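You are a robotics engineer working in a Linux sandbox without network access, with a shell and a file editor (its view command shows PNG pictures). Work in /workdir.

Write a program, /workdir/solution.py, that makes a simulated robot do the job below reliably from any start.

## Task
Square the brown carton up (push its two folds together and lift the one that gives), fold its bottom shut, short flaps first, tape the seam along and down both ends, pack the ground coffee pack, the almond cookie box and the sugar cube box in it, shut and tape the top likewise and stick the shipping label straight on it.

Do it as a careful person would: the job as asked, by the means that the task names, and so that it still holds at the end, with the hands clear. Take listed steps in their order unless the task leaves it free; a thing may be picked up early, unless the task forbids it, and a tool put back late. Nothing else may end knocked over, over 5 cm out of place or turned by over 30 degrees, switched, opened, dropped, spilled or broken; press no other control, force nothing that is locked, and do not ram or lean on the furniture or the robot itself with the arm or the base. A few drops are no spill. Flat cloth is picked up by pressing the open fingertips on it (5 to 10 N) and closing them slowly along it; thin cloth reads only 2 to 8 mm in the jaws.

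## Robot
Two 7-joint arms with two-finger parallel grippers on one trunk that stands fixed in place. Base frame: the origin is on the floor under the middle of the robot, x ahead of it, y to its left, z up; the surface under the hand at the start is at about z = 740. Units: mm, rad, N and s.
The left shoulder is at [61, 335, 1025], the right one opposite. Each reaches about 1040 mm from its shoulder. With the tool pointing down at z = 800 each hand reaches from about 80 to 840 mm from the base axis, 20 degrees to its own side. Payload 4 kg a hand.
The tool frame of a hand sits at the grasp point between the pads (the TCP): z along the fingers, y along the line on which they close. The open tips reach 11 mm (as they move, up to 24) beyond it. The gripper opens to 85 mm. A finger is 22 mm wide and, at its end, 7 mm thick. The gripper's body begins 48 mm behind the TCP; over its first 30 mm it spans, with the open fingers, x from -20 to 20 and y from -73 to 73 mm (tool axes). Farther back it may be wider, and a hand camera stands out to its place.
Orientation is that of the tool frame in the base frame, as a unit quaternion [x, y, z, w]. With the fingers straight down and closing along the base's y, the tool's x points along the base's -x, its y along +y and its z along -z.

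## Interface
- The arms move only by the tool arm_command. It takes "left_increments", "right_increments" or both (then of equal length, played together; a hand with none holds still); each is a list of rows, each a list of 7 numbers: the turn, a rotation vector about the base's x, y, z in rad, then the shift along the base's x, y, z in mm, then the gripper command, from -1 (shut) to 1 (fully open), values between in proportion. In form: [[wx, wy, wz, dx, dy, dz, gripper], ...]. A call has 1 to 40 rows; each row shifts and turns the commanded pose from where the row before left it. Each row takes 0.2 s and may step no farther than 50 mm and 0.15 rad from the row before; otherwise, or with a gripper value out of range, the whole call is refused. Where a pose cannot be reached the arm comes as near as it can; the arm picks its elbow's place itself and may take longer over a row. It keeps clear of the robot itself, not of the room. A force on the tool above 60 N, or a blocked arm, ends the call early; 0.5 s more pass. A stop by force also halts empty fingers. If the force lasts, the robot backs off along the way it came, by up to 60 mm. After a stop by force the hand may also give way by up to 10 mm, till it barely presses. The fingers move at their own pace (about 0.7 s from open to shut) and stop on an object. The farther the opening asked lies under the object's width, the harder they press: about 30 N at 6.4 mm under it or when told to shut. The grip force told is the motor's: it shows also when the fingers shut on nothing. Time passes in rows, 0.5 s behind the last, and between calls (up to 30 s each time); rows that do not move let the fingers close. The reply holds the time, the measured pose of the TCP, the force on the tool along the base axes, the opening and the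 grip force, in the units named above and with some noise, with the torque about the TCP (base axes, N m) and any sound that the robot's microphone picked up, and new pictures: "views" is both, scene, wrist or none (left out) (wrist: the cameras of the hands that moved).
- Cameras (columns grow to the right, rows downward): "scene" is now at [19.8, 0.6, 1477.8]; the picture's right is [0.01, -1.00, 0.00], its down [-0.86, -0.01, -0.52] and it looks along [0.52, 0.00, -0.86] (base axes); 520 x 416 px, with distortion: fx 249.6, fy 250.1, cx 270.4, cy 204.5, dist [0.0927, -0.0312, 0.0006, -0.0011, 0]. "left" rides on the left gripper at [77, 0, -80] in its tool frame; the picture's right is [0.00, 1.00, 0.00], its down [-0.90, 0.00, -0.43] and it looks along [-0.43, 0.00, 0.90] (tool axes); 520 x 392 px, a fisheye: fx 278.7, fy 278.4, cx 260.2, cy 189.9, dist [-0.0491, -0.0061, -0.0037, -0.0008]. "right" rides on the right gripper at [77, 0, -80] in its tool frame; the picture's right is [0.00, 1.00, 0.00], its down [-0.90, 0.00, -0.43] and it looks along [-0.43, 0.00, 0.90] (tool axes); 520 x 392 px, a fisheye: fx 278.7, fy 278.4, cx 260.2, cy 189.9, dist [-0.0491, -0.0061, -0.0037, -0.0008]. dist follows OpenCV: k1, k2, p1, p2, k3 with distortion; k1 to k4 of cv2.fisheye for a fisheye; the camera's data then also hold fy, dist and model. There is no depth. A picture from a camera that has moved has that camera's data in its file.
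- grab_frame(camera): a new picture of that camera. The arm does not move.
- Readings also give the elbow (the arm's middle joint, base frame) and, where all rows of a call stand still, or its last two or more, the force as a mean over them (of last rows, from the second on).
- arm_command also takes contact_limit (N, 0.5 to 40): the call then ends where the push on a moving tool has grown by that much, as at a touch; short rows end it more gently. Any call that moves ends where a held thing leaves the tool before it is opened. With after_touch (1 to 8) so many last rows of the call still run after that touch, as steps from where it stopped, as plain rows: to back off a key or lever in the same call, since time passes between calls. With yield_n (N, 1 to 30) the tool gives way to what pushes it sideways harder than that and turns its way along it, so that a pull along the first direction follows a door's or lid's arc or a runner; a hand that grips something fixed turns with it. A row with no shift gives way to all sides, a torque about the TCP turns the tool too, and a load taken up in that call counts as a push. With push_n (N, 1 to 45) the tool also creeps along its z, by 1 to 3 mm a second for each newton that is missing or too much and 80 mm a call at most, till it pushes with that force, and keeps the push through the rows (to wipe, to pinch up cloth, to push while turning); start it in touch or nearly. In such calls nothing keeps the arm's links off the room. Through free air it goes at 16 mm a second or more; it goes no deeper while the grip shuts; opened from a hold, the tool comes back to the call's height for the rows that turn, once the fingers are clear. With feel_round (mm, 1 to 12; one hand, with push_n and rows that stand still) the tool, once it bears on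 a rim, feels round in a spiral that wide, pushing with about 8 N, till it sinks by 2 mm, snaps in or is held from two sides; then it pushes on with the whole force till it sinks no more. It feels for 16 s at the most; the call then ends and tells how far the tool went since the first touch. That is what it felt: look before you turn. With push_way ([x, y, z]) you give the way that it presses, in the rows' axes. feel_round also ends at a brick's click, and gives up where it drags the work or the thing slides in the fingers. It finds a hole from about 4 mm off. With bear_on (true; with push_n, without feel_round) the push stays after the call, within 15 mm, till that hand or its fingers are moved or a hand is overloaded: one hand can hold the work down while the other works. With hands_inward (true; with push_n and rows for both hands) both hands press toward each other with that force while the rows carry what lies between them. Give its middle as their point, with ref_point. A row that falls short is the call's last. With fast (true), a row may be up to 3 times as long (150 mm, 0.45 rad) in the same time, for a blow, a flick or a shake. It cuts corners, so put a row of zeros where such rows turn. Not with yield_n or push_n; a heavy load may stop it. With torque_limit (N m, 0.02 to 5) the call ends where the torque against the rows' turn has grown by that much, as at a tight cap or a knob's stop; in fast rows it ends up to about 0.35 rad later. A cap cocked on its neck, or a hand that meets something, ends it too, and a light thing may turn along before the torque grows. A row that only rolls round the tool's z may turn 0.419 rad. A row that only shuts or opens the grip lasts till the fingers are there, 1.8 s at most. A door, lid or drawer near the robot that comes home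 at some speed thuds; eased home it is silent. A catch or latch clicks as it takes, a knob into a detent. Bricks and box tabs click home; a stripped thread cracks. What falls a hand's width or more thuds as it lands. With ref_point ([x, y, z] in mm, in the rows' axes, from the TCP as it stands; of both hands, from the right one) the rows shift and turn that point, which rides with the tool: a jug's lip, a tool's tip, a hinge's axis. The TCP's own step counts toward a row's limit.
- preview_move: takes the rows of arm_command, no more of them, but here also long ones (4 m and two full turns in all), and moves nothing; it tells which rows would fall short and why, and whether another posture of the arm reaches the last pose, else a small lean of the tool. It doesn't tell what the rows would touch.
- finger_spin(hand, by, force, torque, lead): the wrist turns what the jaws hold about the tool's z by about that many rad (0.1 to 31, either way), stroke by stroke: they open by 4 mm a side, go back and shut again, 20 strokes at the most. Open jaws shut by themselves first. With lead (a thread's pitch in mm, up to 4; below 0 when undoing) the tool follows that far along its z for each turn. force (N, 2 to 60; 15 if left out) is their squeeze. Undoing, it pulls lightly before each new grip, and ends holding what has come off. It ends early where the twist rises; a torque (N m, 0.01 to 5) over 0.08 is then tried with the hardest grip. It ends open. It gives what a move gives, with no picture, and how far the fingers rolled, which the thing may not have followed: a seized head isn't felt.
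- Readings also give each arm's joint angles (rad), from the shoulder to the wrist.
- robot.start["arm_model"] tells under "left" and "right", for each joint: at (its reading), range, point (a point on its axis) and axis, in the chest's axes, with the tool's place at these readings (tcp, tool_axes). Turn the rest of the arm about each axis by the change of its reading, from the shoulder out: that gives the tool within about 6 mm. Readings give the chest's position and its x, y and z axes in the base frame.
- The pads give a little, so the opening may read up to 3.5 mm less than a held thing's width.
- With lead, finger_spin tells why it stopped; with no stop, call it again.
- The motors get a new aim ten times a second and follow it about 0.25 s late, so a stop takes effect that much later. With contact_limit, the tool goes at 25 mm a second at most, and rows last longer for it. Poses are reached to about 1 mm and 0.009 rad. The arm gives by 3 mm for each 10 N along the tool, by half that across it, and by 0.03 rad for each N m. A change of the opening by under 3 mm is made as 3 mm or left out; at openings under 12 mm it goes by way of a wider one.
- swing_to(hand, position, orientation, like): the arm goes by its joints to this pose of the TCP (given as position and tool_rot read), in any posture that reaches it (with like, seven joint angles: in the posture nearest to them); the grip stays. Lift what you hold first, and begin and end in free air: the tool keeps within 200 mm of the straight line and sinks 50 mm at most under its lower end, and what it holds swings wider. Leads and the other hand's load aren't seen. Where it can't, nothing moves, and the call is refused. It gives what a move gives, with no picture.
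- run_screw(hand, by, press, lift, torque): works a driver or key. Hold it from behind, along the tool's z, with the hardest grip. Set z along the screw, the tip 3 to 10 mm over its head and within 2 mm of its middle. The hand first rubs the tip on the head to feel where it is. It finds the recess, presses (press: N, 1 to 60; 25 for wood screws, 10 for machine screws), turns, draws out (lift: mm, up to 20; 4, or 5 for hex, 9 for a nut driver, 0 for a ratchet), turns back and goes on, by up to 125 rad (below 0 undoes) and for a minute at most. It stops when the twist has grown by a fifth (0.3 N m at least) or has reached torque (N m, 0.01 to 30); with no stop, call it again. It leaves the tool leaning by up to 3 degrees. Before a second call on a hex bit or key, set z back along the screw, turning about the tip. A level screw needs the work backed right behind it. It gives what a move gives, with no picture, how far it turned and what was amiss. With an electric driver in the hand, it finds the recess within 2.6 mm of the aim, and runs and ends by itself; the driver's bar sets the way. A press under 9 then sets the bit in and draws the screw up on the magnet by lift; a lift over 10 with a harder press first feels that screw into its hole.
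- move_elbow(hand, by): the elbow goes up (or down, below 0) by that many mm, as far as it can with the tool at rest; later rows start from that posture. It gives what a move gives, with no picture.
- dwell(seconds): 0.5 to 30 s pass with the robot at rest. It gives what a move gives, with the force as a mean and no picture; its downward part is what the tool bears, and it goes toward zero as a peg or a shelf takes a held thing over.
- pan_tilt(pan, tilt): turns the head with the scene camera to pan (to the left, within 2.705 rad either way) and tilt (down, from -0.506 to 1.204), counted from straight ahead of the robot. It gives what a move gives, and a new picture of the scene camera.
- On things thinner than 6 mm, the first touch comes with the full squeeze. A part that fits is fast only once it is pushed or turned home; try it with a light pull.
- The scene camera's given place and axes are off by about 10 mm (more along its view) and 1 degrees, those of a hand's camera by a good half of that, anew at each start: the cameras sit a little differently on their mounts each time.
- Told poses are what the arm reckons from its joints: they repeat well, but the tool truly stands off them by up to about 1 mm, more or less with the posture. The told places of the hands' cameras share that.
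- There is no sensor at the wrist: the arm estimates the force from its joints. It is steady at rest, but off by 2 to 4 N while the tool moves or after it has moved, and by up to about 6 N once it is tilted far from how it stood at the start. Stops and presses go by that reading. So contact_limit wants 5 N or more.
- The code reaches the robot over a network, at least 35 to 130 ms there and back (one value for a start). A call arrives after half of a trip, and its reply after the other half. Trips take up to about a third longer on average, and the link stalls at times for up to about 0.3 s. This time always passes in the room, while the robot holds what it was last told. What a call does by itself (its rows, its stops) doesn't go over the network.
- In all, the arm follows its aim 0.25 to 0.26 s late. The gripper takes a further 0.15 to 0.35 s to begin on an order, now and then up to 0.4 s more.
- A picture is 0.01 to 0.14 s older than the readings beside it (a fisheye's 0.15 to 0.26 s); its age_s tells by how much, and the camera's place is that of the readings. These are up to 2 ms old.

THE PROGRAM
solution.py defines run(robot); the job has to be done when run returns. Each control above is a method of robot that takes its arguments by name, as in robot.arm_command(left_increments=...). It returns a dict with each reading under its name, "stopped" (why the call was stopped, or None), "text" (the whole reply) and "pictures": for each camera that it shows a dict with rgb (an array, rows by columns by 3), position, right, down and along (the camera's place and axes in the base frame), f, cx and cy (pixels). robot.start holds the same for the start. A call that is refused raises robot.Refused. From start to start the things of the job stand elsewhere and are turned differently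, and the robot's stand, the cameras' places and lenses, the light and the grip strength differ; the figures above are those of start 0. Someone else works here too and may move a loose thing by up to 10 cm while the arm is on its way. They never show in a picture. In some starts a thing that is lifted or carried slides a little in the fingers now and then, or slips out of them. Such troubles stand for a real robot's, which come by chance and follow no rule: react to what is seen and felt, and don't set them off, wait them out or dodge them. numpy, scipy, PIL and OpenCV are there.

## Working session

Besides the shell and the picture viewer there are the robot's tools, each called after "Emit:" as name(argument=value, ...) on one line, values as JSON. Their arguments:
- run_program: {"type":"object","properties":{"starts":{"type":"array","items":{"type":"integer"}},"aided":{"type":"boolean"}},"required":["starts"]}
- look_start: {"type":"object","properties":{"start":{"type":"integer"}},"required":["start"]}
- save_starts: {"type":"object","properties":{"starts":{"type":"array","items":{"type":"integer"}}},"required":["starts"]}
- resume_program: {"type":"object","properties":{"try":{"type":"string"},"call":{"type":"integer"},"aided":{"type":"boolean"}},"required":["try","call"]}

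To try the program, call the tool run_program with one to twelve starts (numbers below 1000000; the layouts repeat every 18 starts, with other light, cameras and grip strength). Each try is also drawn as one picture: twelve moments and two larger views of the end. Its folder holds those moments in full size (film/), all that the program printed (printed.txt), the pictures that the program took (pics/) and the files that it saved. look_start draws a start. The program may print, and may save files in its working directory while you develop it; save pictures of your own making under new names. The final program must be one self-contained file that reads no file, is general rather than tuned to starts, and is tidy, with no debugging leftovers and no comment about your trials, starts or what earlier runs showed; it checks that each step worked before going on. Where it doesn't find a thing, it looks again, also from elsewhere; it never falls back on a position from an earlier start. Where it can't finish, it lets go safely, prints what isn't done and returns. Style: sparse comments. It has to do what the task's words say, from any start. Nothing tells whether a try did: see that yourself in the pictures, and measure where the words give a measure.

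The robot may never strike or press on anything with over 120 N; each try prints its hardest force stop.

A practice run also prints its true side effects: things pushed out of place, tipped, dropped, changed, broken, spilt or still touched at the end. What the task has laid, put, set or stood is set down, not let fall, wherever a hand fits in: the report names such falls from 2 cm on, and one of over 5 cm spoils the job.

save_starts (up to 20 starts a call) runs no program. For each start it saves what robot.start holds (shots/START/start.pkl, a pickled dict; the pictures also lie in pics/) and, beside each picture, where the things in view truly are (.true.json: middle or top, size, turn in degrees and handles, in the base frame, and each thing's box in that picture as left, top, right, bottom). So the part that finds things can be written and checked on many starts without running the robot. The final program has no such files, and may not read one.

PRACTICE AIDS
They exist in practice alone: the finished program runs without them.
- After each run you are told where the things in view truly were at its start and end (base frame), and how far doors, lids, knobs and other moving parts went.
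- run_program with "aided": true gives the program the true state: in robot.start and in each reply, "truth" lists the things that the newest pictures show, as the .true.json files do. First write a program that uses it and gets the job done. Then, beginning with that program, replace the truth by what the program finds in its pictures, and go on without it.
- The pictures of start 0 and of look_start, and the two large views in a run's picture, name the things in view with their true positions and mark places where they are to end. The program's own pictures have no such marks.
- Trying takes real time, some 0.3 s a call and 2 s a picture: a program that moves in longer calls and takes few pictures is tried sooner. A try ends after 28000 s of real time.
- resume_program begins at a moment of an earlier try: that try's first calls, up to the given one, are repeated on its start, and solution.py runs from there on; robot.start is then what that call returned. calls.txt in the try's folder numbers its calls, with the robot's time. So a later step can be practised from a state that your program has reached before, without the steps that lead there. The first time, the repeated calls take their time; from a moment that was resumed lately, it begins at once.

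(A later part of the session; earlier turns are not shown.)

```bash
cd /workdir; sed -n 1,330p src/70_job.py
```

```text
class Job:
    def __init__(self, robot):
        self.bot = Bot(robot)
        self.eyes = Eyes(self.bot)
        self.places, self.box, self.depth = {}, None, None
        self.droops = (0, 35)
        self.gun, self.loaded = None, ()

    def others(self, *names):
        return {k: v for k, v in self.places.items() if k not in names}

    def park(self, *hands):
        spots = {h: vec(450, -60 + 440 * SIDE[h], 1060) for h in hands}
        paths = {h: [(p, FORWARD, 85)] for h, p in spots.items() if norm(p - self.bot.p[h]) > 10}
        if paths:
            self.bot.travel(paths)

    def guesses(self, name):
        """Yields where to look for a thing: where it was, where the head sees it, then all over the table."""
        if name in self.places:
            yield self.places.pop(name)
        self.park(*HANDS)
        for place in self.eyes.search(name):
            yield place
            self.park(*HANDS)
        yield from (Place(x, y, 0) for y in (150, -50, -250, -450) for x in (440, 620, 800))

    def peer(self, name):
        """Measures a thing with a hand's camera from close by, and searches for it if need be."""
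        height = 965 if name in (*GOODS, "label") else SAFE + 20
        for guess in self.guesses(name):
            for _ in range(2):
                point = middle(name, guess) + Z * 40
                h = "left" if point[1] > -170 else "right"
                self.park(OTHER[h])
                self.bot.travel({h: [peering_pose(h, point, height)]}, settle=1, strict=False)
                place = self.eyes.find(name, guess, [h])
                if not place:
                    break
                if norm(place.c - guess.c) < 65:
                    self.places[name] = place
                    return
                guess = place
        raise Trouble("the %s isn't to be found" % name)

    def refind(self, name, cams):
        """Looks at a thing once more; tells whether it still lies where it did."""
        before, now = self.places[name], self.eyes.find(name, self.places[name], cams)
        if not now:
            self.peer(name)
            return False
        self.places[name] = now
        return norm(now.c - before.c) < 14 and abs(wrap(now.yaw - before.yaw)) < 6

    def survey(self):
        """Finds all things from the head, then has the hands' cameras look closer."""
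        self.park(*HANDS)
        self.places = self.eyes.survey()
        for name in (*GOODS, "label", "tape gun", "flat carton"):
            self.peer(name)
        leaflet = self.eyes.align(self.places) or next(self.eyes.search("leaflet"), None)
        if leaflet:
            self.places["leaflet"] = leaflet
        dbg_found(self.bot, "leaflet", leaflet, 0)
        self.depth = ground(self.places)

    def clear(self):
        """Sets aside those of the goods that lie where the carton has to stand or that it would put out of reach."""
        bot = self.bot
        spot = working_place(bot.arm, self.others("flat carton", *GOODS), self.depth, RIM_UP, self.droops)
        for k, (name, size) in enumerate(GOODS.items()):
            place, room = self.places[name], Room({**self.others("flat carton", *list(GOODS)[:k + 1]), "open carton": spot})
            free = Room({"open carton": spot}).gap(place.put(footprint(size))) > 40
            if free and (grasping(bot.arm, room, place, size) or dragging(bot.arm, room, self.depth, place, size)):
                continue
            for _ in range(3):
                try:
                    h = self.pick(name)
                    goal = spare_place(bot.arm, h, Room({**self.others(name), "open carton": spot}), self.depth, size)
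                    dbg("   aside", name, h, goal.c, goal.yaw)
                    self.put_down(h, name, grasp_pose(goal, size), 130)
                    self.places[name] = goal
                    self.refind(name, [h])
                    break
                except Slipped:
                    self.withdraw()
                    self.peer(name)

    def slide(self, goal):
        """Drags the flat carton under the fingertips of both hands."""
        bot, flat = self.bot, self.places["flat carton"]
        turn = wrap(-90 - flat.toward(goal, 0.5).yaw)

        def way(h, z):
            return [press_pose(h, slide_place(self.places["flat carton"], goal, k), turn, z) for k in np.linspace(0, 1, 6)]
        bot.travel({h: way(h, 110)[:1] + way(h, 6) for h in HANDS}, 880, settle=1)
        if not self.refind("flat carton", HANDS):
            return
        bot.both(lambda h: way(h, 25)[:1], step=30)
        bot.both(lambda h: way(h, 5.5)[:1], step=6, settle=1)
        bot.both(lambda h: way(h, 5.5), step=18, turn=0.08, settle=1)
        bot.both(lambda h: way(h, 110)[-1:], settle=1)
        self.places["flat carton"] = goal
        self.refind("flat carton", HANDS)

    def take_folds(self, high):
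        """Brings the fingertips against both folds, higher than their creases by high, and gives the carton's place as they feel it."""
        bot = self.bot
        for _ in range(6):
            flat = self.places["flat carton"]
            goal = squaring_place(bot.arm, self.places)
            if goal is not flat:
                self.slide(goal)
                continue

            def folds(h, z=0, gap=8):
                flat = self.places["flat carton"]
                return shifted(lifter_pose(flat, 0, 200 + gap) if h == "left" else blocker_pose(flat, 17, gap + 1), Z * (z + high[h]))
            ways = opening_paths(flat)
            bot.travel({h: [folds(h, 85), folds(h), *ways[h][::4], ways[h][-1]] for h in HANDS}, 870, settle=1)
            if not self.refind("flat carton", HANDS):
                continue
            bot.both(lambda h: [folds(h, 62)])
            down = not bot.both(lambda h: [folds(h)], step=8, touch=12) and all(bot.p[h][2] < folds(h)[0][2] + 3 for h in HANDS)
            if down and bot.both(lambda h: [folds(h, 0, -9)], step=4, touch=8):
                flat = self.places["flat carton"]
                return flat.moved(np.mean([(bot.p[h] - folds(h, 0, 0)[0]) @ flat.e1 for h in HANDS]), 0)
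            bot.both(lambda h: [shifted(bot.pose(h), Z * 90)])
        raise Trouble("the flat carton can't be taken by its folds")

    def open_folds(self):
        """Pushes the folds together and lifts the left one. If it doesn't give, they are taken anew at other heights."""
        bot = self.bot
        for high in ((0, 0), (-1.2, 1), (0.8, -1.2), (-1.2, -1.2), (0.8, 1)):
            high = dict(zip(HANDS, high))
            flat = self.take_folds(high)
            ways = {h: [shifted(pose, Z * high[h]) for pose in way] for h, way in opening_paths(flat).items()}
            bot.both(lambda h: ways[h][:11], step=25, settle=1)
            dbg("   give %.1f" % bot.give())
            dbg_peek(bot, "half")
            if -3 < bot.give() < 20:
                bot.both(lambda h: opening_paths(flat)[h][11:], step=25, settle=1, strict=False)
                return flat
            bot.both(lambda h: ways[h][10::-1], step=25)
            bot.both(lambda h: [shifted(ways[h][0], Z * z - flat.e1 * SIDE[h] * 16) for z in (0, 90)], step=25)
        raise Trouble("the flat carton doesn't give")

    def square(self):
        """Opens the carton into a tube and bends that past upright so that it stays open."""
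        bot, flat = self.bot, self.open_folds()
        dbg_peek(bot, "open")
        bot.go("right", bending_pose(flat, 105, 35), bending_pose(flat, 105, 10), step=40)
        bot.go("right", *(bending_pose(flat, a) for a in (105, 109, 114)), step=8)
        dbg_peek(bot, "taken")
        bot.play({"left": [shifted(bot.pose("left"), Z * 30 - flat.e1 * 60)], "right": [bending_pose(flat, a) for a in (120, 125, 129)]}, step=20, settle=1)
        dbg_peek(bot, "bent")
        bot.wait(12)
        bot.go("right", *(bending_pose(flat, a) for a in range(125, 99, -5)), bending_pose(flat, 94, 8), bending_pose(flat, 92, 45), step=14)
        self.box = flat.moved(170 - SHOVE, 0, 90)
        dbg_peek(bot, "free")
        del self.places["flat carton"]
        self.overlook(208)
        self.see("right", "squared up", tube_looks)

    def overlook(self, top):
        """Brings the right hand's camera over the carton; the left hand waits beside it."""
        p = self.bot.p["left"]
        aside = vec(430, max(p[1], self.box.c[1] + 270), max(p[2], 1000))
        self.bot.travel({"right": [overlook_pose(self.box, top)], "left": [(aside, FORWARD, 85)]}, 1000, settle=1)

    def see(self, cam, state, looks, *free):
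        box = self.eyes.carton(cam, self.box, looks, *free)
        if not box:
            raise Trouble("the carton isn't " + state)
        self.box = box

    def see_open(self, rim, splay):
        self.overlook(rim + 70)
        self.see("right", "standing open", *open_shape(rim, 0, splay))

    def see_taped(self, top):
        self.overlook(top)
        self.see("right", "standing shut", lambda: shut_looks(top, True))
        if not self.eyes.taped(self.box, top):
            raise Trouble("the seam isn't taped")

    def carry(self, path, down):
        """Takes the carton between both hands along path(hand, gap) and sets it down at down(hand, lift, gap)."""
        bot = self.bot
        bot.travel({h: [shifted(path(h, 45)[0], Z * 60), *path(h, -6)[::3], down(h, 0, -6), down(h, 60, 45)] for h in HANDS})
        bot.both(lambda h: path(h, 45)[:1] + path(h, 22)[:1], settle=3)
        free = dict(bot.force)
        for gap in (-6, -10, -14):
            bot.both(lambda h: path(h, gap)[:1], step=6, settle=3)
            squeeze = np.mean([(bot.force[h] - free[h]) @ self.box.e2 * SIDE[h] for h in HANDS])
            dbg("   squeeze %.1f at %d" % (squeeze, gap))
            if squeeze > 6:
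                break
        else:
            raise Trouble("the hands don't hold the carton")
        ways, self.loaded = {h: path(h, gap) + [down(h, 12, gap)] for h in HANDS}, HANDS
        for k in range(0, len(ways["left"]), 5):
            bot.both(lambda h: ways[h][k:k + 5], step=22, turn=0.1, settle=1)
            dbg("   give %.1f" % bot.give())
            if MOCK and not dbg("   mock"): continue
            if bot.give() < 3 and not bot.last["stopped"]:
                raise Slipped("the carton slipped from between the hands")
        dbg_peek(bot, "over")
        bot.both(lambda h: [down(h, -2, gap)], step=4, settle=1)
        self.loaded = ()
        dbg_peek(bot, "set")
        bot.both(lambda h: [shifted(bot.pose(h), down(h, 0, 8)[0] - down(h, 0, gap)[0])], step=8)
        bot.both(lambda h: [down(h, 25, 30), down(h, 130, 60)], step=35)

    def stand(self):
        """Squares the tube between the hands and stands it bottom up."""
        tube, spot = self.box, working_place(self.bot.arm, self.places, self.depth, RIM_DOWN, self.droops)
        self.carry(lambda h, gap: standing_path(h, tube, spot, gap), lambda h, lift, gap: clamp_pose(h, spot, 121 + lift, 180, gap, *STAND_HOLD))
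        self.box = spot
        self.see_open(RIM_DOWN, 0)

    def flip(self):
        box, spot = self.box, working_place(self.bot.arm, self.places, self.depth, RIM_UP, self.droops)
        self.carry(lambda h, gap: flipping_path(h, box, spot, gap), lambda h, lift, gap: clamp_pose(h, spot, 55 + lift, 0, gap, *FLIP_HOLD))
        self.box = spot
        self.see_open(RIM_UP, 0)

    def turn(self, spot):
        """Moves the upright carton to another place."""
        box = self.box
        self.carry(lambda h, gap: [clamp_pose(h, box.toward(spot, k), 55 + lift, 0, gap, *FLIP_HOLD) for k, lift in ((0, 0), (0, 12), (0.5, 12))],
                   lambda h, lift, gap: clamp_pose(h, spot, 55 + lift, 0, gap, *FLIP_HOLD))
        self.box = spot
        self.see_taped(RIM_UP + 4)

    def spread(self, rim, angle):
        """Bends the long flaps outward: their creases give, and there is room for a hand."""
        bot, flaps = self.bot, spread_flaps(self.box, rim)
        bot.travel({h: [shifted(f.pose(0, 8), Z * 60 - f.out * 50), f.pose(0, 8), f.pose(angle)] for h, f in flaps.items()}, TABLE + rim + 144)
        bot.both(lambda h: [shifted(flaps[h].pose(0, 8), Z * 50), flaps[h].pose(0, 8)], step=20)
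        bot.both(lambda h: [flaps[h].pose(a) for a in np.linspace(0, angle, 6)], step=14, settle=angle // 14)
        dbg_peek(bot, "spread")
        bot.both(lambda h: [flaps[h].pose(0.7 * angle), flaps[h].pose(0.4 * angle), shifted(flaps[h].pose(0.35 * angle), Z * 80)], step=25)
        self.see_open(rim, 0.45 * angle)

    def fold_short(self, rim, splay):
        """Folds both short flaps at once, then holds them down with the open right hand."""
        bot, box = self.bot, self.box
        short, long = short_flaps(box, rim), long_flaps(box, rim)
        ways = {h: [shifted(f.pose(0, 22), Z * 50), f.pose(0, 22), f.pose(120), *long[h].approach(splay), long[h].pose(90)] for h, f in short.items()}
        bot.travel(ways, TABLE + rim + 120)
        bot.both(lambda h: [short[h].pose(0, 22)], step=25)
        bot.both(lambda h: [short[h].pose(a) for a in range(0, 121, 15)], step=14, settle=12)
        dbg_peek(bot, "short")
        off = {h: [f.pose(70), shifted(f.pose(60), Z * 75)] for h, f in short.items()}
        bot.play({"left": off["left"] + long["left"].approach(splay)[:1], "right": off["right"] + [holding_pose(box, rim, 135)]}, step=40, settle=1)
        self.see("right", "standing with its short flaps folded", *open_shape(rim, -60, splay * 2 / 3))
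        bot.play({"left": long_flaps(self.box, rim)["left"].approach(splay), "right": [holding_pose(self.box, rim, 70)]}, step=40)
        bot.go("right", holding_pose(self.box, rim, 0), step=14, settle=1)
        dbg_peek(bot, "pressed")

    def shut(self, rim, splay):
        """Folds the short flaps, then the long ones, which stand out by up to splay; the left hand stays on the seam."""
        self.fold_short(rim, splay)
        bot, box = self.bot, self.box
        long = long_flaps(box, rim)

        def fold(h):
            return [long[h].pose(a) for a in range(-splay, 91, 15)] + [long[h].pose(90, -3 - 5 * (h == "left"))]
        bot.go("left", *fold("left"), step=16, settle=1)
        dbg_peek(bot, "long 1")
        bot.go("right", holding_pose(box, rim, 115), *long["right"].approach(splay))
        bot.go("right", *fold("right"), step=16, settle=6)
        dbg_peek(bot, "long 2")
        off = {h: [f.pose(60), shifted(f.pose(45), Z * 40)] for h, f in long.items()}
        bot.play(off)
        self.overlook(rim + 45)
        self.see("right", "standing with its flaps folded", *open_shape(rim, -88, -53))
        self.hold_seam(rim)

    def hold_seam(self, rim):
        """Presses both long flaps shut with the left hand, which stays there."""
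        bot, box = self.bot, self.box
        onto, span = span_approach(box, rim), span_pose(box, rim)
        bot.travel({"right": [(box.at(0, -230, rim + 150), FORWARD, 60)]})
        bot.travel({"left": [*onto, span, side_pose(box, rim)]}, 1000)
        bot.go("left", onto[1], settle=2)
        free = bot.force["left"][2]
        bot.go("left", shifted(span, Z * 20), shifted(span, -Z * 15), step=12, settle=3)
        bot.shift("left", Z * np.clip((bot.force["left"][2] - free - 24) / 2, -8, 5), settle=3)
        dbg_peek(bot, "span %.1f" % (bot.force["left"][2] - free))
        if not 10 < bot.force["left"][2] - free < 40:
            raise Trouble("the flaps don't shut")
        self.see("left", "shut", lambda: shut_looks(rim + 4, False))

    def fetch_gun(self):
        bot = self.bot

        def grip(z):
            gun = self.places["tape gun"]
            return gun.at(*GUN_GRIP[:2], 29 + GUN_GRIP[2] + z), gun.R @ FORWARD, 55
        for _ in range(5):
            bot.travel({"right": [grip(110), grip(0), grip(250)]}, 960, settle=1)
            if not self.refind("tape gun", ["right"]):
                continue
            bot.go("right", grip(50))
            if not bot.go("right", grip(0), step=8, touch=15) and 16 < bot.jaws("right", 0, 6) < 28:
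                bot.go("right", (*grip(120)[:2], 0), (*grip(270)[:2], 0), step=35, settle=2)
                self.gun = self.eyes.gun()
                if self.gun:
                    return
                if bot.width["right"] > 10:
                    bot.go("right", (*grip(120)[:2], 0))
                    bot.go("right", (*grip(0)[:2], 0), step=10, settle=1)
            bot.jaws("right", 55)
        raise Trouble("the tape gun can't be taken")

    def return_gun(self):
        """Lowers the gun onto its place; if its nose hangs, it turns level in the fingers as it lands."""
        bot, gun = self.bot, self.gun
        home, self.gun = self.places["tape gun"].moved(0.3 * gun.droop, 0), None

        def grip(z):
            return home.at(*gun.p[:2], max(29 + gun.p[2], 27) + z), home.R @ FORWARD, 0
        hang = 205 * sind(max(gun.droop, 0))
        bot.travel({"right": [grip(250), grip(0)]}, carrying=True)
        bot.go("right", grip(hang + 20), carrying=True)
        bot.go("right", grip(0), step=10, settle=1)
```

```bash
cd /workdir; sed -n 331,623p src/70_job.py
```

```text
        bot.jaws("right", 55)
        bot.shift("right", Z * 110, settle=1)
        self.refind("tape gun", ["right"])

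    def roll(self, *marks, **how):
        """Moves the gun's roller through marks (along, height, lean); gives how far it is held off the last, along the carton's axes."""
        self.bot.go("right", *(self.gun.pose(self.box, *m) for m in marks), carrying=True, **how)
        dbg_roller(self.bot, self.gun, self.box, marks[-1])
        return self.box.local(self.gun.roller(self.bot.p["right"], self.bot.R["right"])) - (marks[-1][0], 0, marks[-1][1])

    def lay(self, *marks, step):
        """Rolls through the marks; tells whether tape was heard to come off the roll."""
        self.bot.heard = ""
        self.roll(*marks, step=step, settle=2)
        return "rip" in self.bot.heard

    def bear(self, along, z, lean, least, most):
        """Moves the roller against an end wall till the arm gives by least and the tape is heard to stick, or by most; gives its mark and offset."""
        out, shut = math.copysign(1, along), self.bot.width["right"]
        self.bot.heard = ""
        for _ in range(16):
            off = self.roll((along, z, lean), step=4, settle=2)
            if out * off[0] > (least if "rip" in self.bot.heard else most) or self.bot.width["right"] > shut + 1.5:
                return along, off
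            along -= out * (1.5 if out * off[0] > 2 else 3)
        raise Trouble("the tape gun doesn't meet the carton")

    def tail(self, along, start, end, lean, *give):
        """Lays tape on an end wall from one height to another; gives the roller's last mark and where it touches."""
        out = math.copysign(1, along)
        for firmer in (1.5, 3, 4.5):
            mark, off = self.bear(along, start, lean, *give)
            last = (mark - out * firmer, end - np.clip(off[2], -9, 4), lean)
            if self.lay(last, step=5):
                return last, mark + off[0]
            dbg("   NO RIP")
            along = mark + off[0] + out * 3
            self.roll((along, *last[1:]), (along, start, lean), step=8)
        raise Trouble("the tape doesn't stick to the carton's end")

    def tape_far_end(self, top):
        """Sticks the tape to the far wall and rolls it up onto the top; gives the roller's height there."""
        self.bot.travel({"right": self.gun.course(self.box, top, FAR_LEAN)}, carrying=True)
        self.roll((142, top + 20, FAR_LEAN), (132, top - TAIL, FAR_LEAN), step=30, settle=2)
        self.gun = self.eyes.gun() or self.gun
        (far, _, _), touch = self.tail(118, top - TAIL, top - 3, FAR_LEAN, 4.5, 9)
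        self.box, far = self.box.moved(touch - ROLLER_END, 0), far - touch + ROLLER_END
        over = top + (6 if top > RIM_DOWN else 3)
        self.roll((far, top, FAR_LEAN), (far - 2, over - 2, FAR_LEAN), (far - 6, over, FAR_LEAN), (80, over, FAR_LEAN), step=4, settle=2)
        return over + np.clip(self.roll((78, over, FAR_LEAN), settle=1)[2] - 4.5, -4, 4)

    def tape_near_end(self, top, over):
        """Rolls the tape round the edge and down the near wall, and tilts the gun till its blade cuts."""
        sag = self.roll((-105, over, NEAR_LEAN), (-113, over - 1, NEAR_LEAN), (-118, top - 2, NEAR_LEAN), (-118, top - 6, NEAR_LEAN), step=3, settle=2)[2]
        (near, z, _), _ = self.tail(-114, top - 9 - np.clip(sag, -6, 3), top - TAIL, NEAR_LEAN, 2.2, 3.5)
        for push, lean in ((0, -47), (0, -42), (0, -38), (1, -35), (3, -32), (3, -50), (5, -40), (7, -30)):
            self.roll((near + push, z, lean), step=6, settle=2)
            if "snap" in self.bot.heard:
                return
        raise Trouble("the tape isn't cut")

    def tape(self, rim):
        """Tapes the seam from the far wall to the near one, while the left hand holds the carton."""
        bot, top = self.bot, rim + 4
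        self.fetch_gun()
        over = self.tape_far_end(top)
        self.roll((76, over, FAR_LEAN))
        box, side = self.box, side_pose(self.box, rim)
        around = (side[0] + box.e2 * 40 - box.e1 * 60 + Z * 60, tool(-Z - box.e2 * 0.5, -box.e1 - box.e2), 85)
        bot.play({"left": [shifted(bot.pose("left"), Z * 27), around, shifted(side, Z * 15)], "right": [bot.pose("right")]}, carrying="right")
        bot.go("left", shifted(side, -Z * 19), step=10, settle=2)
        dbg_peek(bot, "side", "left")
        self.gun = self.eyes.gun() or self.gun
        if not self.lay((0, over, FAR_LEAN), (-96, over, NEAR_LEAN), step=8):
            raise Trouble("no tape comes off the roll")
        self.tape_near_end(top, over)
        self.roll((-135, top - TAIL, -38), step=8, strict=False)
        dbg_peek(bot, "cut")
        self.roll((-135, top - 30, -30, -120), (-80, top + 20, -25, -170), step=30, strict=False)
        self.droops = (self.gun.droop,)
        bot.go("left", shifted(side, Z * 30 + box.e2 * 30), shifted(side, Z * 100 + box.e2 * 80))
        self.return_gun()
        dbg_inspect(self, rim)
        self.see_taped(top)

    def drag(self, name, room):
        bot, size = self.bot, GOODS[name]
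        choice = dragging(bot.arm, room, self.depth, self.places[name], size)
        if not choice:
            raise Trouble("the %s is out of reach" % name)
        h, R, d = choice
        dbg("   drag", name, h, d)

        def over(z):
            return drag_pose(R, self.places[name], size, z)
        self.park(OTHER[h])
        bot.travel({h: [over(90), over(0), shifted(over(0), d), shifted(over(150), d)]}, 990, settle=1)
        if self.refind(name, [h]):
            bot.go(h, over(15), step=30)
            if bot.go(h, over(-8), step=4, touch=5):
                bot.go(h, shifted(bot.pose(h), -Z * 3), shifted(bot.pose(h), d - Z * 3), step=8, settle=1)
                self.places[name] = Place(*(self.places[name].c + d)[:2], self.places[name].yaw)
            bot.shift(h, Z * 110, settle=1)
            self.refind(name, [h])

    def pick(self, name, then=()):
        """Takes one of the goods with a hand that also reaches the poses in then, and tells which; one that lies badly is dragged first."""
        bot, size = self.bot, GOODS[name]

        def grasp(z):
            return grasp_pose(self.places[name], size, z)
        for _ in range(8):
            room = Room({**self.others(name), **({"open carton": self.box} if self.box else {})})
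            choice = grasping(bot.arm, room, self.places[name], size, then)
            if not choice:
                self.drag(name, room)
                continue
            h, self.places[name] = choice
            self.park(OTHER[h])
            bot.travel({h: [grasp(85), grasp(0), grasp(200)]}, 990, settle=1)
            if not self.refind(name, [h]):
                continue
            bot.go(h, grasp(35))
            if not bot.go(h, grasp(0), step=8, touch=10) and abs(bot.jaws(h, size[1] - 8) + 1.5 - size[1]) < 5:
                self.loaded = (h,)
                bot.go(h, (*grasp(215)[:2], bot.grip[h]), step=35, settle=1, carrying=True)
                return h
            bot.jaws(h, size[1] + 18)
        raise Trouble("the %s can't be taken" % name)

    def put_down(self, h, name, pose, height):
        """Brings one of the goods from that height over the pose down to it, till it touches, and lets go."""
        bot, down = self.bot, (*pose[:2], self.bot.grip[h])
        bot.travel({h: [shifted(down, Z * height), down]}, 965, settle=1, carrying=True)
        if bot.width[h] < GOODS[name][1] - 6:
            raise Slipped("the %s slipped out" % name)
        slid, hang = self.eyes.slip(h, name) or (0 * Z, 15)
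        down = shifted(down, -down[1] @ slid)
        bot.go(h, shifted(down, Z * height), shifted(down, Z * (20 + hang)), step=20, carrying=True)
        bot.go(h, shifted(down, -Z * 8), step=4, touch=6)
        dbg_peek(bot, "stowed", h)
        bot.jaws(h, GOODS[name][1] + 12)
        self.loaded = ()
        bot.shift(h, Z * height, step=30, settle=1)

    def stow(self, name, along, level):
        for _ in range(3):
            try:
                pose = stow_pose(self.box, GOODS[name], along, level)
                h = self.pick(name, [shifted(pose, Z * (200 - level))])
                self.put_down(h, name, pose, 200 - level)
            except Slipped:
                self.withdraw()
                self.overlook(RIM_UP + 70)
                h = "right"
            self.box = self.eyes.carton(h, self.box, *open_shape(RIM_UP, 0, SPLAY * 2 / 3)) or self.box
            if self.eyes.packed(h, name, self.box):
                del self.places[name]
                return
            self.peer(name)
        raise Trouble("the %s doesn't get into the carton" % name)

    def pack(self):
        coffee, cookies, sugar = GOODS
        self.stow(coffee, 36, FLOOR)
        self.stow(cookies, -36, FLOOR)
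        self.stow(sugar, 31, FLOOR + GOODS[coffee][2])
        self.see_open(RIM_UP, SPLAY * 2 / 3)

    def take_label(self, goal, top):
        """Takes the label by its free end with the left hand."""
        bot = self.bot
        for _ in range(4):
            self.peer("label")
            self.park("right")
            label = self.places["label"]
            way = label_path(label, self.box)
            bot.travel({"left": way}, 960)
            bot.go("left", way[1], settle=1)
            if norm((self.eyes.find("label", label, ["left"]) or label).c - label.c) < 22:
                break
            bot.go("left", way[0])
        else:
            raise Trouble("the label can't be taken")
        beside, on, _ = label_poses(label, goal, top)
        bot.go("left", beside, step=25)
        bot.go("left", on, step=10, settle=1)
        bot.jaws("left", 0, 5)
        bot.shift("left", Z * 20, step=7)
        bot.go("left", (*shifted(dipped(on, 125, 27), -label.e1 * 20)[:2], 0), step=30, settle=1)

    def aim_label(self, goal, top):
        """Shows the label to the right hand's camera, and gives the left hand's pose that holds it straight, just over the goal."""
        bot, inward = self.bot, goal.moved(0, -20)
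        lay = label_poses(self.places["label"], goal, top)[2]
        self.park("right")
        bot.travel({"left": [dipped(lay, 80, 20), shifted(lay, Z * 30), lay, shifted(lay, -goal.e1 * 40)]}, 930, step=35)
        bot.go("left", shifted(lay, Z * 30 + inward.c - goal.c), step=25, strict=False)
        bot.travel({"right": [overlook_pose(inward, top + 20)]}, 1000, settle=1)
        held = self.eyes.label(inward, top + 32)
        if not held:
            return None
        turn = rot(Z, goal.yaw - held.yaw)
        return goal.c + turn @ (bot.p["left"] - held.c) * (1, 1, 0) + Z * (lay[0][2] - TABLE), turn @ lay[1], 0

    def stick_label(self, lay, goal, top):
        """Pins the label's far end to the carton with the right hand while the left one slips out from under it; gives its place if it stays."""
        bot = self.bot
        finger = tips_at(tool(-Z + goal.e2 * 0.6, -goal.e2), goal.at(25, -5, top), 0, 11)
        bot.travel({"right": [shifted(finger, Z * 80 - goal.e2 * 50), finger]}, 960)
        bot.go("left", shifted(lay, Z * 30), lay, step=8, settle=1)
        dbg_peek(bot, "label down", "right")
        bot.go("right", shifted(finger, Z * 25), shifted(finger, Z * 12), step=25)
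        bot.go("right", shifted(finger, -Z * 10), step=4, touch=8)
        bot.shift("right", -Z * 4.5, settle=3)
        bot.go("left", (lay[0] + Z * 1.5, lay[1], 16), settle=3)
        bot.shift("left", -goal.e1 * 40, step=6, strict=False)
        dbg_peek(bot, "label free", "right")
        bot.play({"left": [dipped(shifted(bot.pose("left"), goal.e1 * 15), 60, 20)], "right": [shifted(finger, Z * 40)]}, strict=False)
        bot.go("left", tips_at(tool(-Z - goal.e2 * 0.5, goal.e1), goal.at(20, 180, top + 110), 0), strict=False)
        bot.go("right", overlook_pose(goal, top - 20), settle=1)
        return self.eyes.label(goal, top + 2)

    def label(self):
        """Sticks the label on a long flap and presses it all over."""
        bot, top = self.bot, RIM_UP + 4
        spot = labelling_place(bot.arm, self.places, self.box)
        if spot is not self.box:
            self.turn(spot)
        goal, lay, stuck = self.box.moved(0, 38), None, None
        for _ in range(4):
            if not lay:
                self.take_label(goal, top)
            lay = self.aim_label(goal, top)
            stuck = lay and self.stick_label(lay, goal, top)
            if stuck:
                break
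        else:
            raise Trouble("the label doesn't stay on the carton")
        for along in (36, 0, -36):
            dab = tips_at(tool(-Z, goal.e1), stuck.at(along, 0, top), 26)
            bot.go("right", shifted(dab, Z * 25), shifted(dab, Z * 8), step=25)
            bot.go("right", shifted(dab, -Z * 12), step=4, touch=8)
            bot.go("right", shifted(bot.pose("right"), -Z * 3), shifted(dab, Z * 25), step=15)
        bot.travel({"right": [overlook_pose(goal, top - 20)]}, 900, settle=1)
        stuck = self.eyes.label(stuck, top)
        dbg_peek(bot, "label end")
        self.park(*HANDS)
        if not stuck or abs(stuck.yaw - goal.yaw) > 8:
            raise Trouble("the label doesn't lie straight on the carton")

    def withdraw(self):
        """Opens the hands that held something and lifts them."""
        hands, self.loaded = self.loaded, ()
        self.bot.play({h: [(*self.bot.aim[h], 85)] for h in hands}, settle=3)
        self.bot.play({h: [raised(h, shifted(self.bot.pose(h), Y * SIDE[h] * 40 * (len(hands) - 1)), SAFE)] for h in hands}, strict=False)

    def let_go(self):
        """Sets down what the hands hold and takes them out of the way."""
        bot = self.bot
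        if self.loaded:
            bot.play({h: [shifted(bot.pose(h), Z * (TABLE + 25 - bot.p[h][2]))] for h in self.loaded}, step=8, touch=8, strict=False)
            self.withdraw()
        for h in HANDS:
            bot.go(h, raised(h, bot.pose(h), SAFE + 60), strict=False)
        if self.gun:
            self.return_gun()
        self.park(*HANDS)

    def steps(self):
        return (("finding the things", lambda: (self.survey(), self.clear())), ("squaring the carton", self.square), ("standing it bottom up", self.stand),
                ("folding the bottom", lambda: (self.spread(RIM_DOWN, 45), self.shut(RIM_DOWN, 30))), ("taping the bottom", lambda: self.tape(RIM_DOWN)),
                ("turning the carton over", self.flip), ("opening the top", lambda: self.spread(RIM_UP, 85)), ("packing", self.pack),
                ("folding the top", lambda: self.shut(RIM_UP, SPLAY)), ("taping the top", lambda: self.tape(RIM_UP)), ("labelling", self.label))


def run(robot):
    robot = dbg_robot(robot)
    job = Job(robot)
    steps = job.steps()
    for k, (name, step) in enumerate(steps):
        if dbg_stage(job, k, name): continue
        try:
            step()
        except (Trouble, robot.Refused) as trouble:
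            dbg_fail(job, trouble)
            print("Stopped: %s. Not done: %s." % (trouble, ", ".join(n for n, _ in steps[k:])))
            with contextlib.suppress(Trouble, robot.Refused):
                job.let_go()
            dbg_end(job)
            return
    dbg_stage(job, len(steps), "end")
    dbg_end(job)
```

```bash
cd /workdir; cat src/30_shapes.py src/44_eyes.py src/50_paths.py
```

```text
def block(a0, a1, b0, b1, z0, z1):
    return vec(*itertools.product((a0, a1), (b0, b1), (z0, z1)))


def drum(a, b, r, z0, z1, n=16):
    return vec(*[(a + r * cosd(t), b + r * sind(t), z) for t in np.arange(n) * 360 / n for z in (z0, z1)])


GOODS = {"ground coffee pack": (115, 58, 40), "almond cookie box": (110, 52, 38), "sugar cube box": (85, 55, 30)}
BULK = {
    "flat carton": [block(-100, 241, -121, 121, 0, 10)],
    "tape gun": [drum(33, 10, 56, 0, 58, 8), block(60, 154, -63, -15, 0, 58), block(-153, -20, -29, -5, 0, 50)],
    "label": [block(-25, 86, -60, 60, 0, 77), block(-51, 0, -30, 30, 70, 77)],
    "leaflet": [np.vstack([block(0, 193, -210, 210, 0, 25), block(180, 193, -210, 210, 0, 265)])],
    "open carton": [np.vstack([block(-104, 104, -74, 74, 0, 178), block(-104, 104, -128, 128, 150, 165)])],
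    **{name: [block(-a / 2, a / 2, -b / 2, b / 2, 0, c)] for name, (a, b, c) in GOODS.items()},
}


def middle(name, place):
    return place.at(70 * (name == "flat carton"), 0)


def outline(a0, a1, b0, b1, z, spacing=25):
    a, b = (np.linspace(lo, hi, int((hi - lo) / spacing) + 2) for lo, hi in ((a0, a1), (b0, b1)))
    return vec(*[(i, j, z) for i in a for j in (b0, b1)], *[(i, j, z) for j in b[1:-1] for i in (a0, a1)])


def filled(a0, a1, b0, b1, z, spacing=25):
    a, b = (np.linspace(lo, hi, int((hi - lo) / spacing) + 2) for lo, hi in ((a0, a1), (b0, b1)))
    return vec(*itertools.product(a, b, [z]))


def footprint(size, z=12):
    return filled(-size[0] / 2, size[0] / 2, -size[1] / 2, size[1] / 2, z)


def hand_points(pose):
    """Points on the hand's hull: fingers, knuckles, camera and wrist."""
    p, R, opening = pose
    w = opening / 2
    cuts = ((0, -11, 11, w + 7), (30, -11, 11, w + 12), (35, -20, 20, w + 17), (60, -20, 20, min(73, w + 40)), (95, -20, 20, min(73, w + 61)),
            (105, -58, 97, 22), (145, -58, 97, 22), (145, -45, 45, 45), (215, -45, 45, 45), (285, -45, 45, 45))
    points = np.vstack([outline(x0, x1, -y, y, tip(opening) - back, 45) for back, x0, x1, y in cuts])
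    return p + points @ R.T


class Room:
    """The things on the table, as obstacles."""

    def __init__(self, places):
        self.planes = [ConvexHull(place.put(part)).equations for name, place in places.items() for part in BULK[name]]

    def gap(self, points):
        """The least distance of each set of points (the last but one axis) from the things."""
        return np.min([(points @ e[:, :3].T + e[:, 3]).max(-1).min(-1) for e in self.planes], 0)


def ground(places):
    """A function for how deep points lie within the part of the table that the things show to be there."""
    feet = [place.put(block(-60, 200, -50, 50, 0, 0) if name == "flat carton" else np.vstack(BULK[name])) for name, place in places.items()]
    e = ConvexHull(np.vstack(feet)[:, :2]).equations
    return lambda points: -(points[..., :2] @ e[:, :2].T + e[:, 2]).max(-1)


class Eyes:
    """Finds things in the cameras' pictures. Where a thing isn't seen, the answer is None."""

    def __init__(self, bot):
        self.bot = bot
        self.error, self.cast = {"scene": np.zeros(6)}, {}
        self.samples = {h: [View(bot.last["pictures"][h])] for h in HANDS}
        self.overview, self.rough = None, {}

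    def grab(self, cam):
        reply = self.bot.robot.grab_frame(camera=cam)
        dbg_truth(reply, dbg_tag(), cam, self.bot)
        return View(reply["pictures"][cam])

    def calibrate(self, h, view):
        """Learns from the first few pictures of the open hand how its camera sits and how it shows colours."""
        if len(self.samples[h]) < 5 and self.bot.width[h] > 84:
            self.samples[h].append(view)
            self.error[h] = mount_error(self.samples[h])
            self.cast[h] = np.median([v.cast() for v in self.samples[h]], 0)
            dbg("   mount", h, self.error[h], self.cast[h])

    def view(self, cam):
        view = self.grab(cam)
        if cam in HANDS:
            self.calibrate(cam, view)
        return view.mounted(self.error[cam]).classify(self.cast.setdefault(cam, view.cast()), self.bot.width.get(cam))

    def sightings(self, view, name):
        """Where on the table the head's camera seems to see a thing."""
        centre, reach = (vec(900, -200, 0), 350) if name == "leaflet" else (vec(720, -150, 0), 520)
        return [place for agreement, place in locate([view], LOOKS[name], candidates(view, LOOKS[name], centre, reach, YAWS[name])) if agreement > 0.3]

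    def survey(self):
        for h in HANDS:
            self.view(h)
        self.overview = self.view("scene")
        self.rough = {name: place for name in LOOKS for place in self.sightings(self.overview, name)[:1]}
        return dict(self.rough)

    def align(self, places):
        """Corrects the head's camera by the places that the hands' cameras found, and gives the leaflet's place as it then shows."""
        pairs = [(middle(n, self.rough[n]), middle(n, p)) for n, p in places.items() if n in self.rough and n != "leaflet"]
        rough, exact = np.moveaxis(vec(*pairs) + Z * 25, 1, 0)
        pixels = self.overview.project(rough)

        def misfit(error):
            return np.append((self.overview.mounted(error).project(exact) - pixels) / 0.7, error / (8, 8, 15, 1, 1, 1))
        self.error["scene"] = least_squares(misfit, np.zeros(6), loss="cauchy", f_scale=2).x
        dbg("   scene", self.error["scene"], "%.1f" % np.abs(misfit(self.error["scene"])[:-6]).max())
        return next(iter(self.sightings(self.overview.mounted(self.error["scene"]), "leaflet")), None)

    def search(self, name):
        """Yields the sightings of a thing as the head looks this way and that."""
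        for pan, tilt in ((0, 1.03), (-0.5, 0.9), (0.5, 0.9), (0, 0.7)):
            self.bot.read(self.bot.robot.pan_tilt(pan=pan, tilt=tilt), HANDS)
            yield from self.sightings(self.view("scene"), name)[:2]

    def find(self, name, guess, cams):
        """The place of a thing that lies within a good hand's width of the guess."""
        views, parts = [self.view(cam) for cam in cams], LOOKS[name]
        agreement, place = locate(views, parts, [guess, *(c for view in views for c in candidates(view, parts, guess.c, 130, YAWS[name]))])[0]
        dbg_found(self.bot, name, place, agreement)
        if name in GOODS:
            place = place.moved(0, 0, 180 * round((guess.yaw - place.yaw) / 180))
        return place if agreement > (0.2 if name in GOODS else 0.45) else None

    def carton(self, cam, guess, looks, *free):
        """The carton's place; looks makes its parts from the free numbers, each given as (usual value, spread)."""
        view, (values, spreads) = self.view(cam), np.reshape(free, (-1, 2)).T

        def fit(g):
            return match([view], lambda x: placed(looks(*x[4:]), Place(*x[:3]), x[3]), (*g.c[:2], g.yaw, 0, *values), (8, 8, 4, 2, *spreads), 50)[:2]
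        x, agreement = fit(guess)
        if agreement < 0.65:
            others = map(fit, candidates(view, looks(*values), guess.c, 120, guess.yaw + np.arange(-30, 31, 10)))
            x, agreement = max([(x, agreement + 0.05), *others], key=lambda f: f[1])
        dbg_carton(self.bot, guess, x, agreement)
        return Place(*x[:3]) if agreement > 0.45 else None

    def slip(self, h, name):
        """How far one of the goods has slid lengthwise in the hand (tool axes), and how much lower it hangs."""
        view, size = self.view(h), GOODS[name]
        p, R, _ = grasp_pose(Place(0, 0, 0), size)
        centre = Z * size[2] / 2

        def shape(x):
            moved = [(kind, weight, (points - centre) @ rot(Y, x[3]).T + x[:3] + centre + Z * TABLE) for kind, weight, points in LOOKS[name][1:]]
            return [(kind, weight, view.tcp + (points - p) @ R @ view.tool.T) for kind, weight, points in moved]
        x, agreement, _ = match([view], shape, (0, 0, 0, 0), (8, 1, 3, 5))
        dbg_held(self.bot, h, name, x, agreement)
        return (x[0] * R[0], max(0, size[0] / 2 * abs(sind(x[3])) - x[2])) if agreement > 0.3 else None

    def packed(self, h, name, box):
        """Tells whether the colour of one of the goods shows inside the carton."""
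        view = self.view(h)
        area = (view.sample(box.put(filled(-95, 95, -65, 65, 55, 4)), view.maps[COLOUR[name]]) > 0).mean() * 190 * 130
        dbg("   packed %s %.0f" % (name, area))
        return area > 1200

    def taped(self, box, top):
        """Tells whether tape, which has more colour than the card, lies all along the seam under the right hand's camera."""
        view = self.view("right")
        u, w, _ = view.hues()
        on, *beside = (view.sample(box.put(np.linspace((-90, b, top), (90, b, top), 19)), u + w) for b in (0, -45, 45))
        dbg("   taped", np.percentile(on - np.mean(beside, 0), (0, 20, 50)))
        return np.percentile(on - np.mean(beside, 0), 20) > 0.12

    def label(self, guess, z):
        """The place of the label, which is about z over the table, under the right hand's camera."""
        agreement, place = locate([self.view("right")], label_looks(z), [guess])[0]
        dbg_found(self.bot, "label", place, agreement)
        return place if agreement > 0.18 and norm(place.c - guess.c) < 50 else None

    def gun(self):
        gun, sharpness = gun_in_hand(self.view("right"))
        dbg_gun(self.bot, gun, sharpness)
        return gun if sharpness > 0.55 else None


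STAND_HOLD, FLIP_HOLD = ((52, 0), 35, 1), ((0, 18), 45, 2)
RIM_UP, RIM_DOWN, FLOOR, SHOVE, SPLAY = 106, 172, 8, 165, 60


def press_pose(h, flat, turn, z):
    """Shut fingertips over the flat carton, the two hands side by side on a line turned against its length."""
    line = flat.moved(70, 0, turn)
    point = line.at(-90 * SIDE[h], 0, z)
    return touching(within_reach(h, point * (1, 1, 0) + Z * 860, tool(-Z, line.e2)), point, -Z, 0)


def lifter_axes(flat, angle):
    return rot(flat.e2, -np.interp(angle, (40, 85), (0, 20))) @ tool(-Z, flat.e1)


def lifter_pose(flat, angle, reach=193, back=0):
    """The left fingertips at the rim of the front wall, which stands at that angle on its hinge."""
    return tips_at(lifter_axes(flat, angle), flat.at(100 - back - reach * cosd(angle), 0, 3.2 + reach * sind(angle)), 50, 11)


def blocker_pose(flat, lean, gap, back=0):
    """The right fingertips behind the right fold; at the least lean their edge is level with its crease."""
    R = tool(-Z * cosd(lean) - flat.e1 * sind(lean), -flat.e1)
    return tips_at(R, flat.at(240 - back + gap, 0, 2.3 + 22 * sind(lean)), 50, 11)


def opening_paths(flat):
    """Both hands from the folds to where the front wall stands upright; the carton slides to the left meanwhile."""
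    left, right = [], []
    for a in (0, 3, 6, 10, *range(15, 90, 5), 89):
        k = np.clip((a - 25) / 55, 0, 1)
        left.append(lifter_pose(flat, a, 193, SHOVE * k))
        right.append(blocker_pose(flat, 17 + 29 * k, -5 + 7 * k, SHOVE * k))
    for a, gap in ((94, 6), (99, 14), (103, 26), (105, 45)):
        left.append(lifter_pose(flat, a, 193 + (a - 89) * 0.3, SHOVE))
        right.append(blocker_pose(flat, 46, gap, SHOVE))
    right += [shifted(right[-1], flat.e1 * a + Z * z) for a, z in ((35, 30), (75, 130), (85, 225))]
    return {"left": left + left[-1:] * 3, "right": right}


def bending_pose(flat, angle, lift=0):
    """The right fingertips on the top wall of the tube, close to its left fold."""
    along = np.interp(angle, (105, 114, 122, 129), (121, 128, 128, 120)) - SHOVE - 200 * cosd(angle)
    return tips_at(tool(-Z - flat.e1 * 1.6, -flat.e1), flat.at(along, 0, 6.5 + lift + 200 * sind(angle)), 50, -11)


def clamp_pose(h, box, z, roll, gap, hold, most, firm):
    """A hand flat on a long wall. The carton's middle is z over the table; roll is 0 upright, 90 lying, 180 bottom up.
    hold is the hands' place across the carton and towards its top, most how steeply they come down on it when it stands."""
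    inward, up, slope = -SIDE[h] * box.e2, Z * cosd(roll) + box.e1 * sind(roll), most * cosd(roll)
    grip = box.at(0, 0, z) + np.cross(up, box.e2) * hold[0] + up * hold[1]
    edge = math.copysign(11, slope)
    gap *= max(firm, 1 + 3 * sind(slope)**2) if gap < 0 else 1
    return tips_at(tool(inward * cosd(slope) - up * sind(slope), up), grip + up * edge - inward * (74 + gap), 60, edge)


def standing_path(h, tube, spot, gap):
    path = [clamp_pose(h, tube, z, 90, gap, *STAND_HOLD) for z in (104, 210)]
    return path + [clamp_pose(h, tube.toward(spot, k * k), 210, 90 + 90 * k, gap, *STAND_HOLD) for k in np.linspace(0, 1, 13)[1:]]


def flipping_path(h, box, spot, gap):
    """The carton is turned over in the air before the robot, where both wrists have room."""
    air = Place(450, -130, 3)
    path = [clamp_pose(h, box, z, 180, gap, *FLIP_HOLD) for z in (121, 215)]
    for k in np.linspace(0, 1, 25)[1:]:
        there = min(1, 3.5 * k, 3.5 * (1 - k))
        path.append(clamp_pose(h, (box if k < 0.5 else spot).toward(air, there), 215 + 30 * there, 180 - 180 * k, gap, *FLIP_HOLD))
    return path


class Flap:
    """A hand's poses on a flap that it bends by some angle from upright, away from out. The hand leans to its own side."""

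    def __init__(self, h, box, hinge, out, opening, reach, leans):
        self.side, self.across, self.hinge, self.out, self.opening, self.reach, self.leans = SIDE[h], box.e2, hinge, out, opening, reach, leans

    def pose(self, angle, lift=0):
        R = tool(-Z - self.across * self.side * np.interp(angle, (-45, 15), self.leans), -self.across)
        n, along = -Z * sind(angle) - self.out * cosd(angle), Z * cosd(angle) - self.out * sind(angle)
        return touching(R, self.hinge + along * self.reach - n * (4 + lift), n, self.opening)

    def approach(self, splay):
        """The way to the outer face of a flap that stands out by up to splay."""
        pose = self.pose(-splay, 18 - splay / 6)
        return [shifted(pose, self.out * splay * 0.45 + Z * 70), shifted(pose, self.out * splay * 0.45), pose]


def short_flaps(box, rim):
    return {h: Flap(h, box, box.at(-100 * s, -8 * s, rim - 4), -box.e1 * s, 0, 46, (0.38, 0.38)) for h, s in SIDE.items()}


def long_flaps(box, rim):
    return {h: Flap(h, box, box.at(0, 70 * s, rim), box.e2 * s, 60, 50, (0.75, 1.2)) for h, s in SIDE.items()}


def spread_flaps(box, rim):
    return {h: Flap(h, box, box.at(0, 74 * s, rim), -box.e2 * s, 30, 48, (0.4, 0.4)) for h, s in SIDE.items()}


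def holding_pose(box, rim, lift):
    """The open right hand along the carton, one finger on each short flap."""
    return tips_at(tool(-Z, -box.e2), box.at(0, -38, rim - 24 + lift), 85)


def span_pose(box, rim):
    """The open left hand across the seam, one finger on each long flap."""
    return tips_at(tool(-Z, -box.e1), box.at(-50, 0, rim + 4), 85)


def span_approach(box, rim):
    span = span_pose(box, rim)
    return [reaching("left", (span[0] + Z * 85 + box.e2 * 40, tool(-Z, -box.e1 - box.e2), 85)), reaching("left", shifted(span, Z * 55))]


def side_pose(box, rim):
    """The left hand on the left rim of the shut carton, clear of the seam."""
    return tips_at(tool(-Z - box.e2 * 0.9, -box.e2), box.at(0, 60, rim + 11), 85)


ROLLER, ROLLER_END, TAIL = vec(141, -50, 0), 113.5, 46
GUN_GRIP, FAR_LEAN, NEAR_LEAN = vec(-43, -17, 1), -12, -56


class Gun:
    """The tape gun as the right hand holds it: the TCP's place and axes in the gun's frame."""

    def __init__(self, p=GUN_GRIP, droop=0):
        self.p, self.droop, self.R = p, droop, rot(Y, -droop) @ FORWARD

    def pose(self, box, a, z, lean, b=0):
        """The hand's pose with the roller at that place of the carton; lean 0 is nose down, below 0 nose ahead."""
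        nose, back = -Z * cosd(lean) - box.e1 * sind(lean), box.e1 * cosd(lean) - Z * sind(lean)
        A = np.column_stack([nose, back, np.cross(nose, back)])
        return box.at(a, b, z) + A @ (self.p - ROLLER), A @ self.R, 0

    def roller(self, p, R):
        return p + R @ self.R.T @ (ROLLER - self.p)

    def course(self, box, top, lean):
        """The outline of the whole run, from beside the far wall to the cut."""
        marks = ((135, top + 70, -25, -100), (140, top + 20, -25), (140, top - TAIL, lean), (112, top - TAIL, lean), (112, top + 8, lean),
                 (0, top + 8, lean), (-110, top + 8, NEAR_LEAN), (-110, top - TAIL, NEAR_LEAN), (-110, top - TAIL, -38), (-135, top - TAIL, -38), (-135, top - 30, -30, -120))
        return [self.pose(box, *m) for m in marks]


def label_poses(label, goal, top):
    """The left hand, its fingers dipping a little, beside the label's free end, on it, and holding it just over the goal."""
    d = rot(Z, -72) @ X
    R, corner = tool(d, np.cross(Z, d)), -39 * X - 12 * d
    on = tips_at(label.R @ R @ rot(X, 8), label.put(corner + Z * 75), 30)
    return shifted(on, label.R @ d * -44), on, tips_at(goal.R @ R @ rot(X, 15), goal.put(corner + Z * (top + 10)), 0)


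def dipped(pose, lift, angle):
    """A level hand's pose, lifted and with its fingers turned down."""
    return pose[0] + Z * lift, pose[1] @ rot(X, angle), pose[2]


def label_path(label, box):
    beside, on, lay = label_poses(label, box.moved(0, 38), RIM_UP + 4)
    return [dipped(beside, 145, 27), dipped(beside, 50, 6), beside, on, dipped(on, 125, 27), dipped(lay, 80, 20), lay, shifted(lay, -box.e1 * 40)]


def overlook_pose(box, top):
    """The right hand with its camera straight over the carton."""
    R = tool(-Z + box.e1 * 0.2, box.e1)
    return box.at(25, 0, top + 235) - R @ LENS, R, 85


def peering_pose(h, point, height):
    """A hand at that height that points at a thing, leaning away from its shoulder as far as it must."""
    way = unit((point - SHOULDER[h]) * (1, 1, 0))
    poses = [(point + (Z - way * slope) * (height - point[2]), tool(way * slope - Z, X), 85) for slope in np.linspace(0, 1.2, 13)]
    return next((pose for pose in poses if norm(wrist(h, pose)) < 690), poses[-1])


def grasp_pose(place, size, lift=0):
    """A hand on one of the goods, leaning so that its camera and its back stand out equally far."""
    R = tool(-Z + place.e1 * 0.17, place.e1)
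    return (*tips_at(R, place.at(3, 0, size[2] - 22 + lift), size[1])[:2], size[1] + 18)


def drag_pose(R, place, size, lift):
    return touching(R, place.at(0, 0, size[2] + lift), -Z, 0)


def stow_pose(box, size, along, level):
    """A hand with one of the goods in the carton, leaning away from the nearer end."""
    place = box.moved(along, 0, -90)
    p, R, opening = grasp_pose(place, size)
    lean, middle = rot(box.e2, -along / 3), place.at(0, 0, size[2] / 2)
    return middle + lean @ (p - middle) + Z * (level + size[1] / 2 * sind(abs(along) / 3)), lean @ R, opening
```

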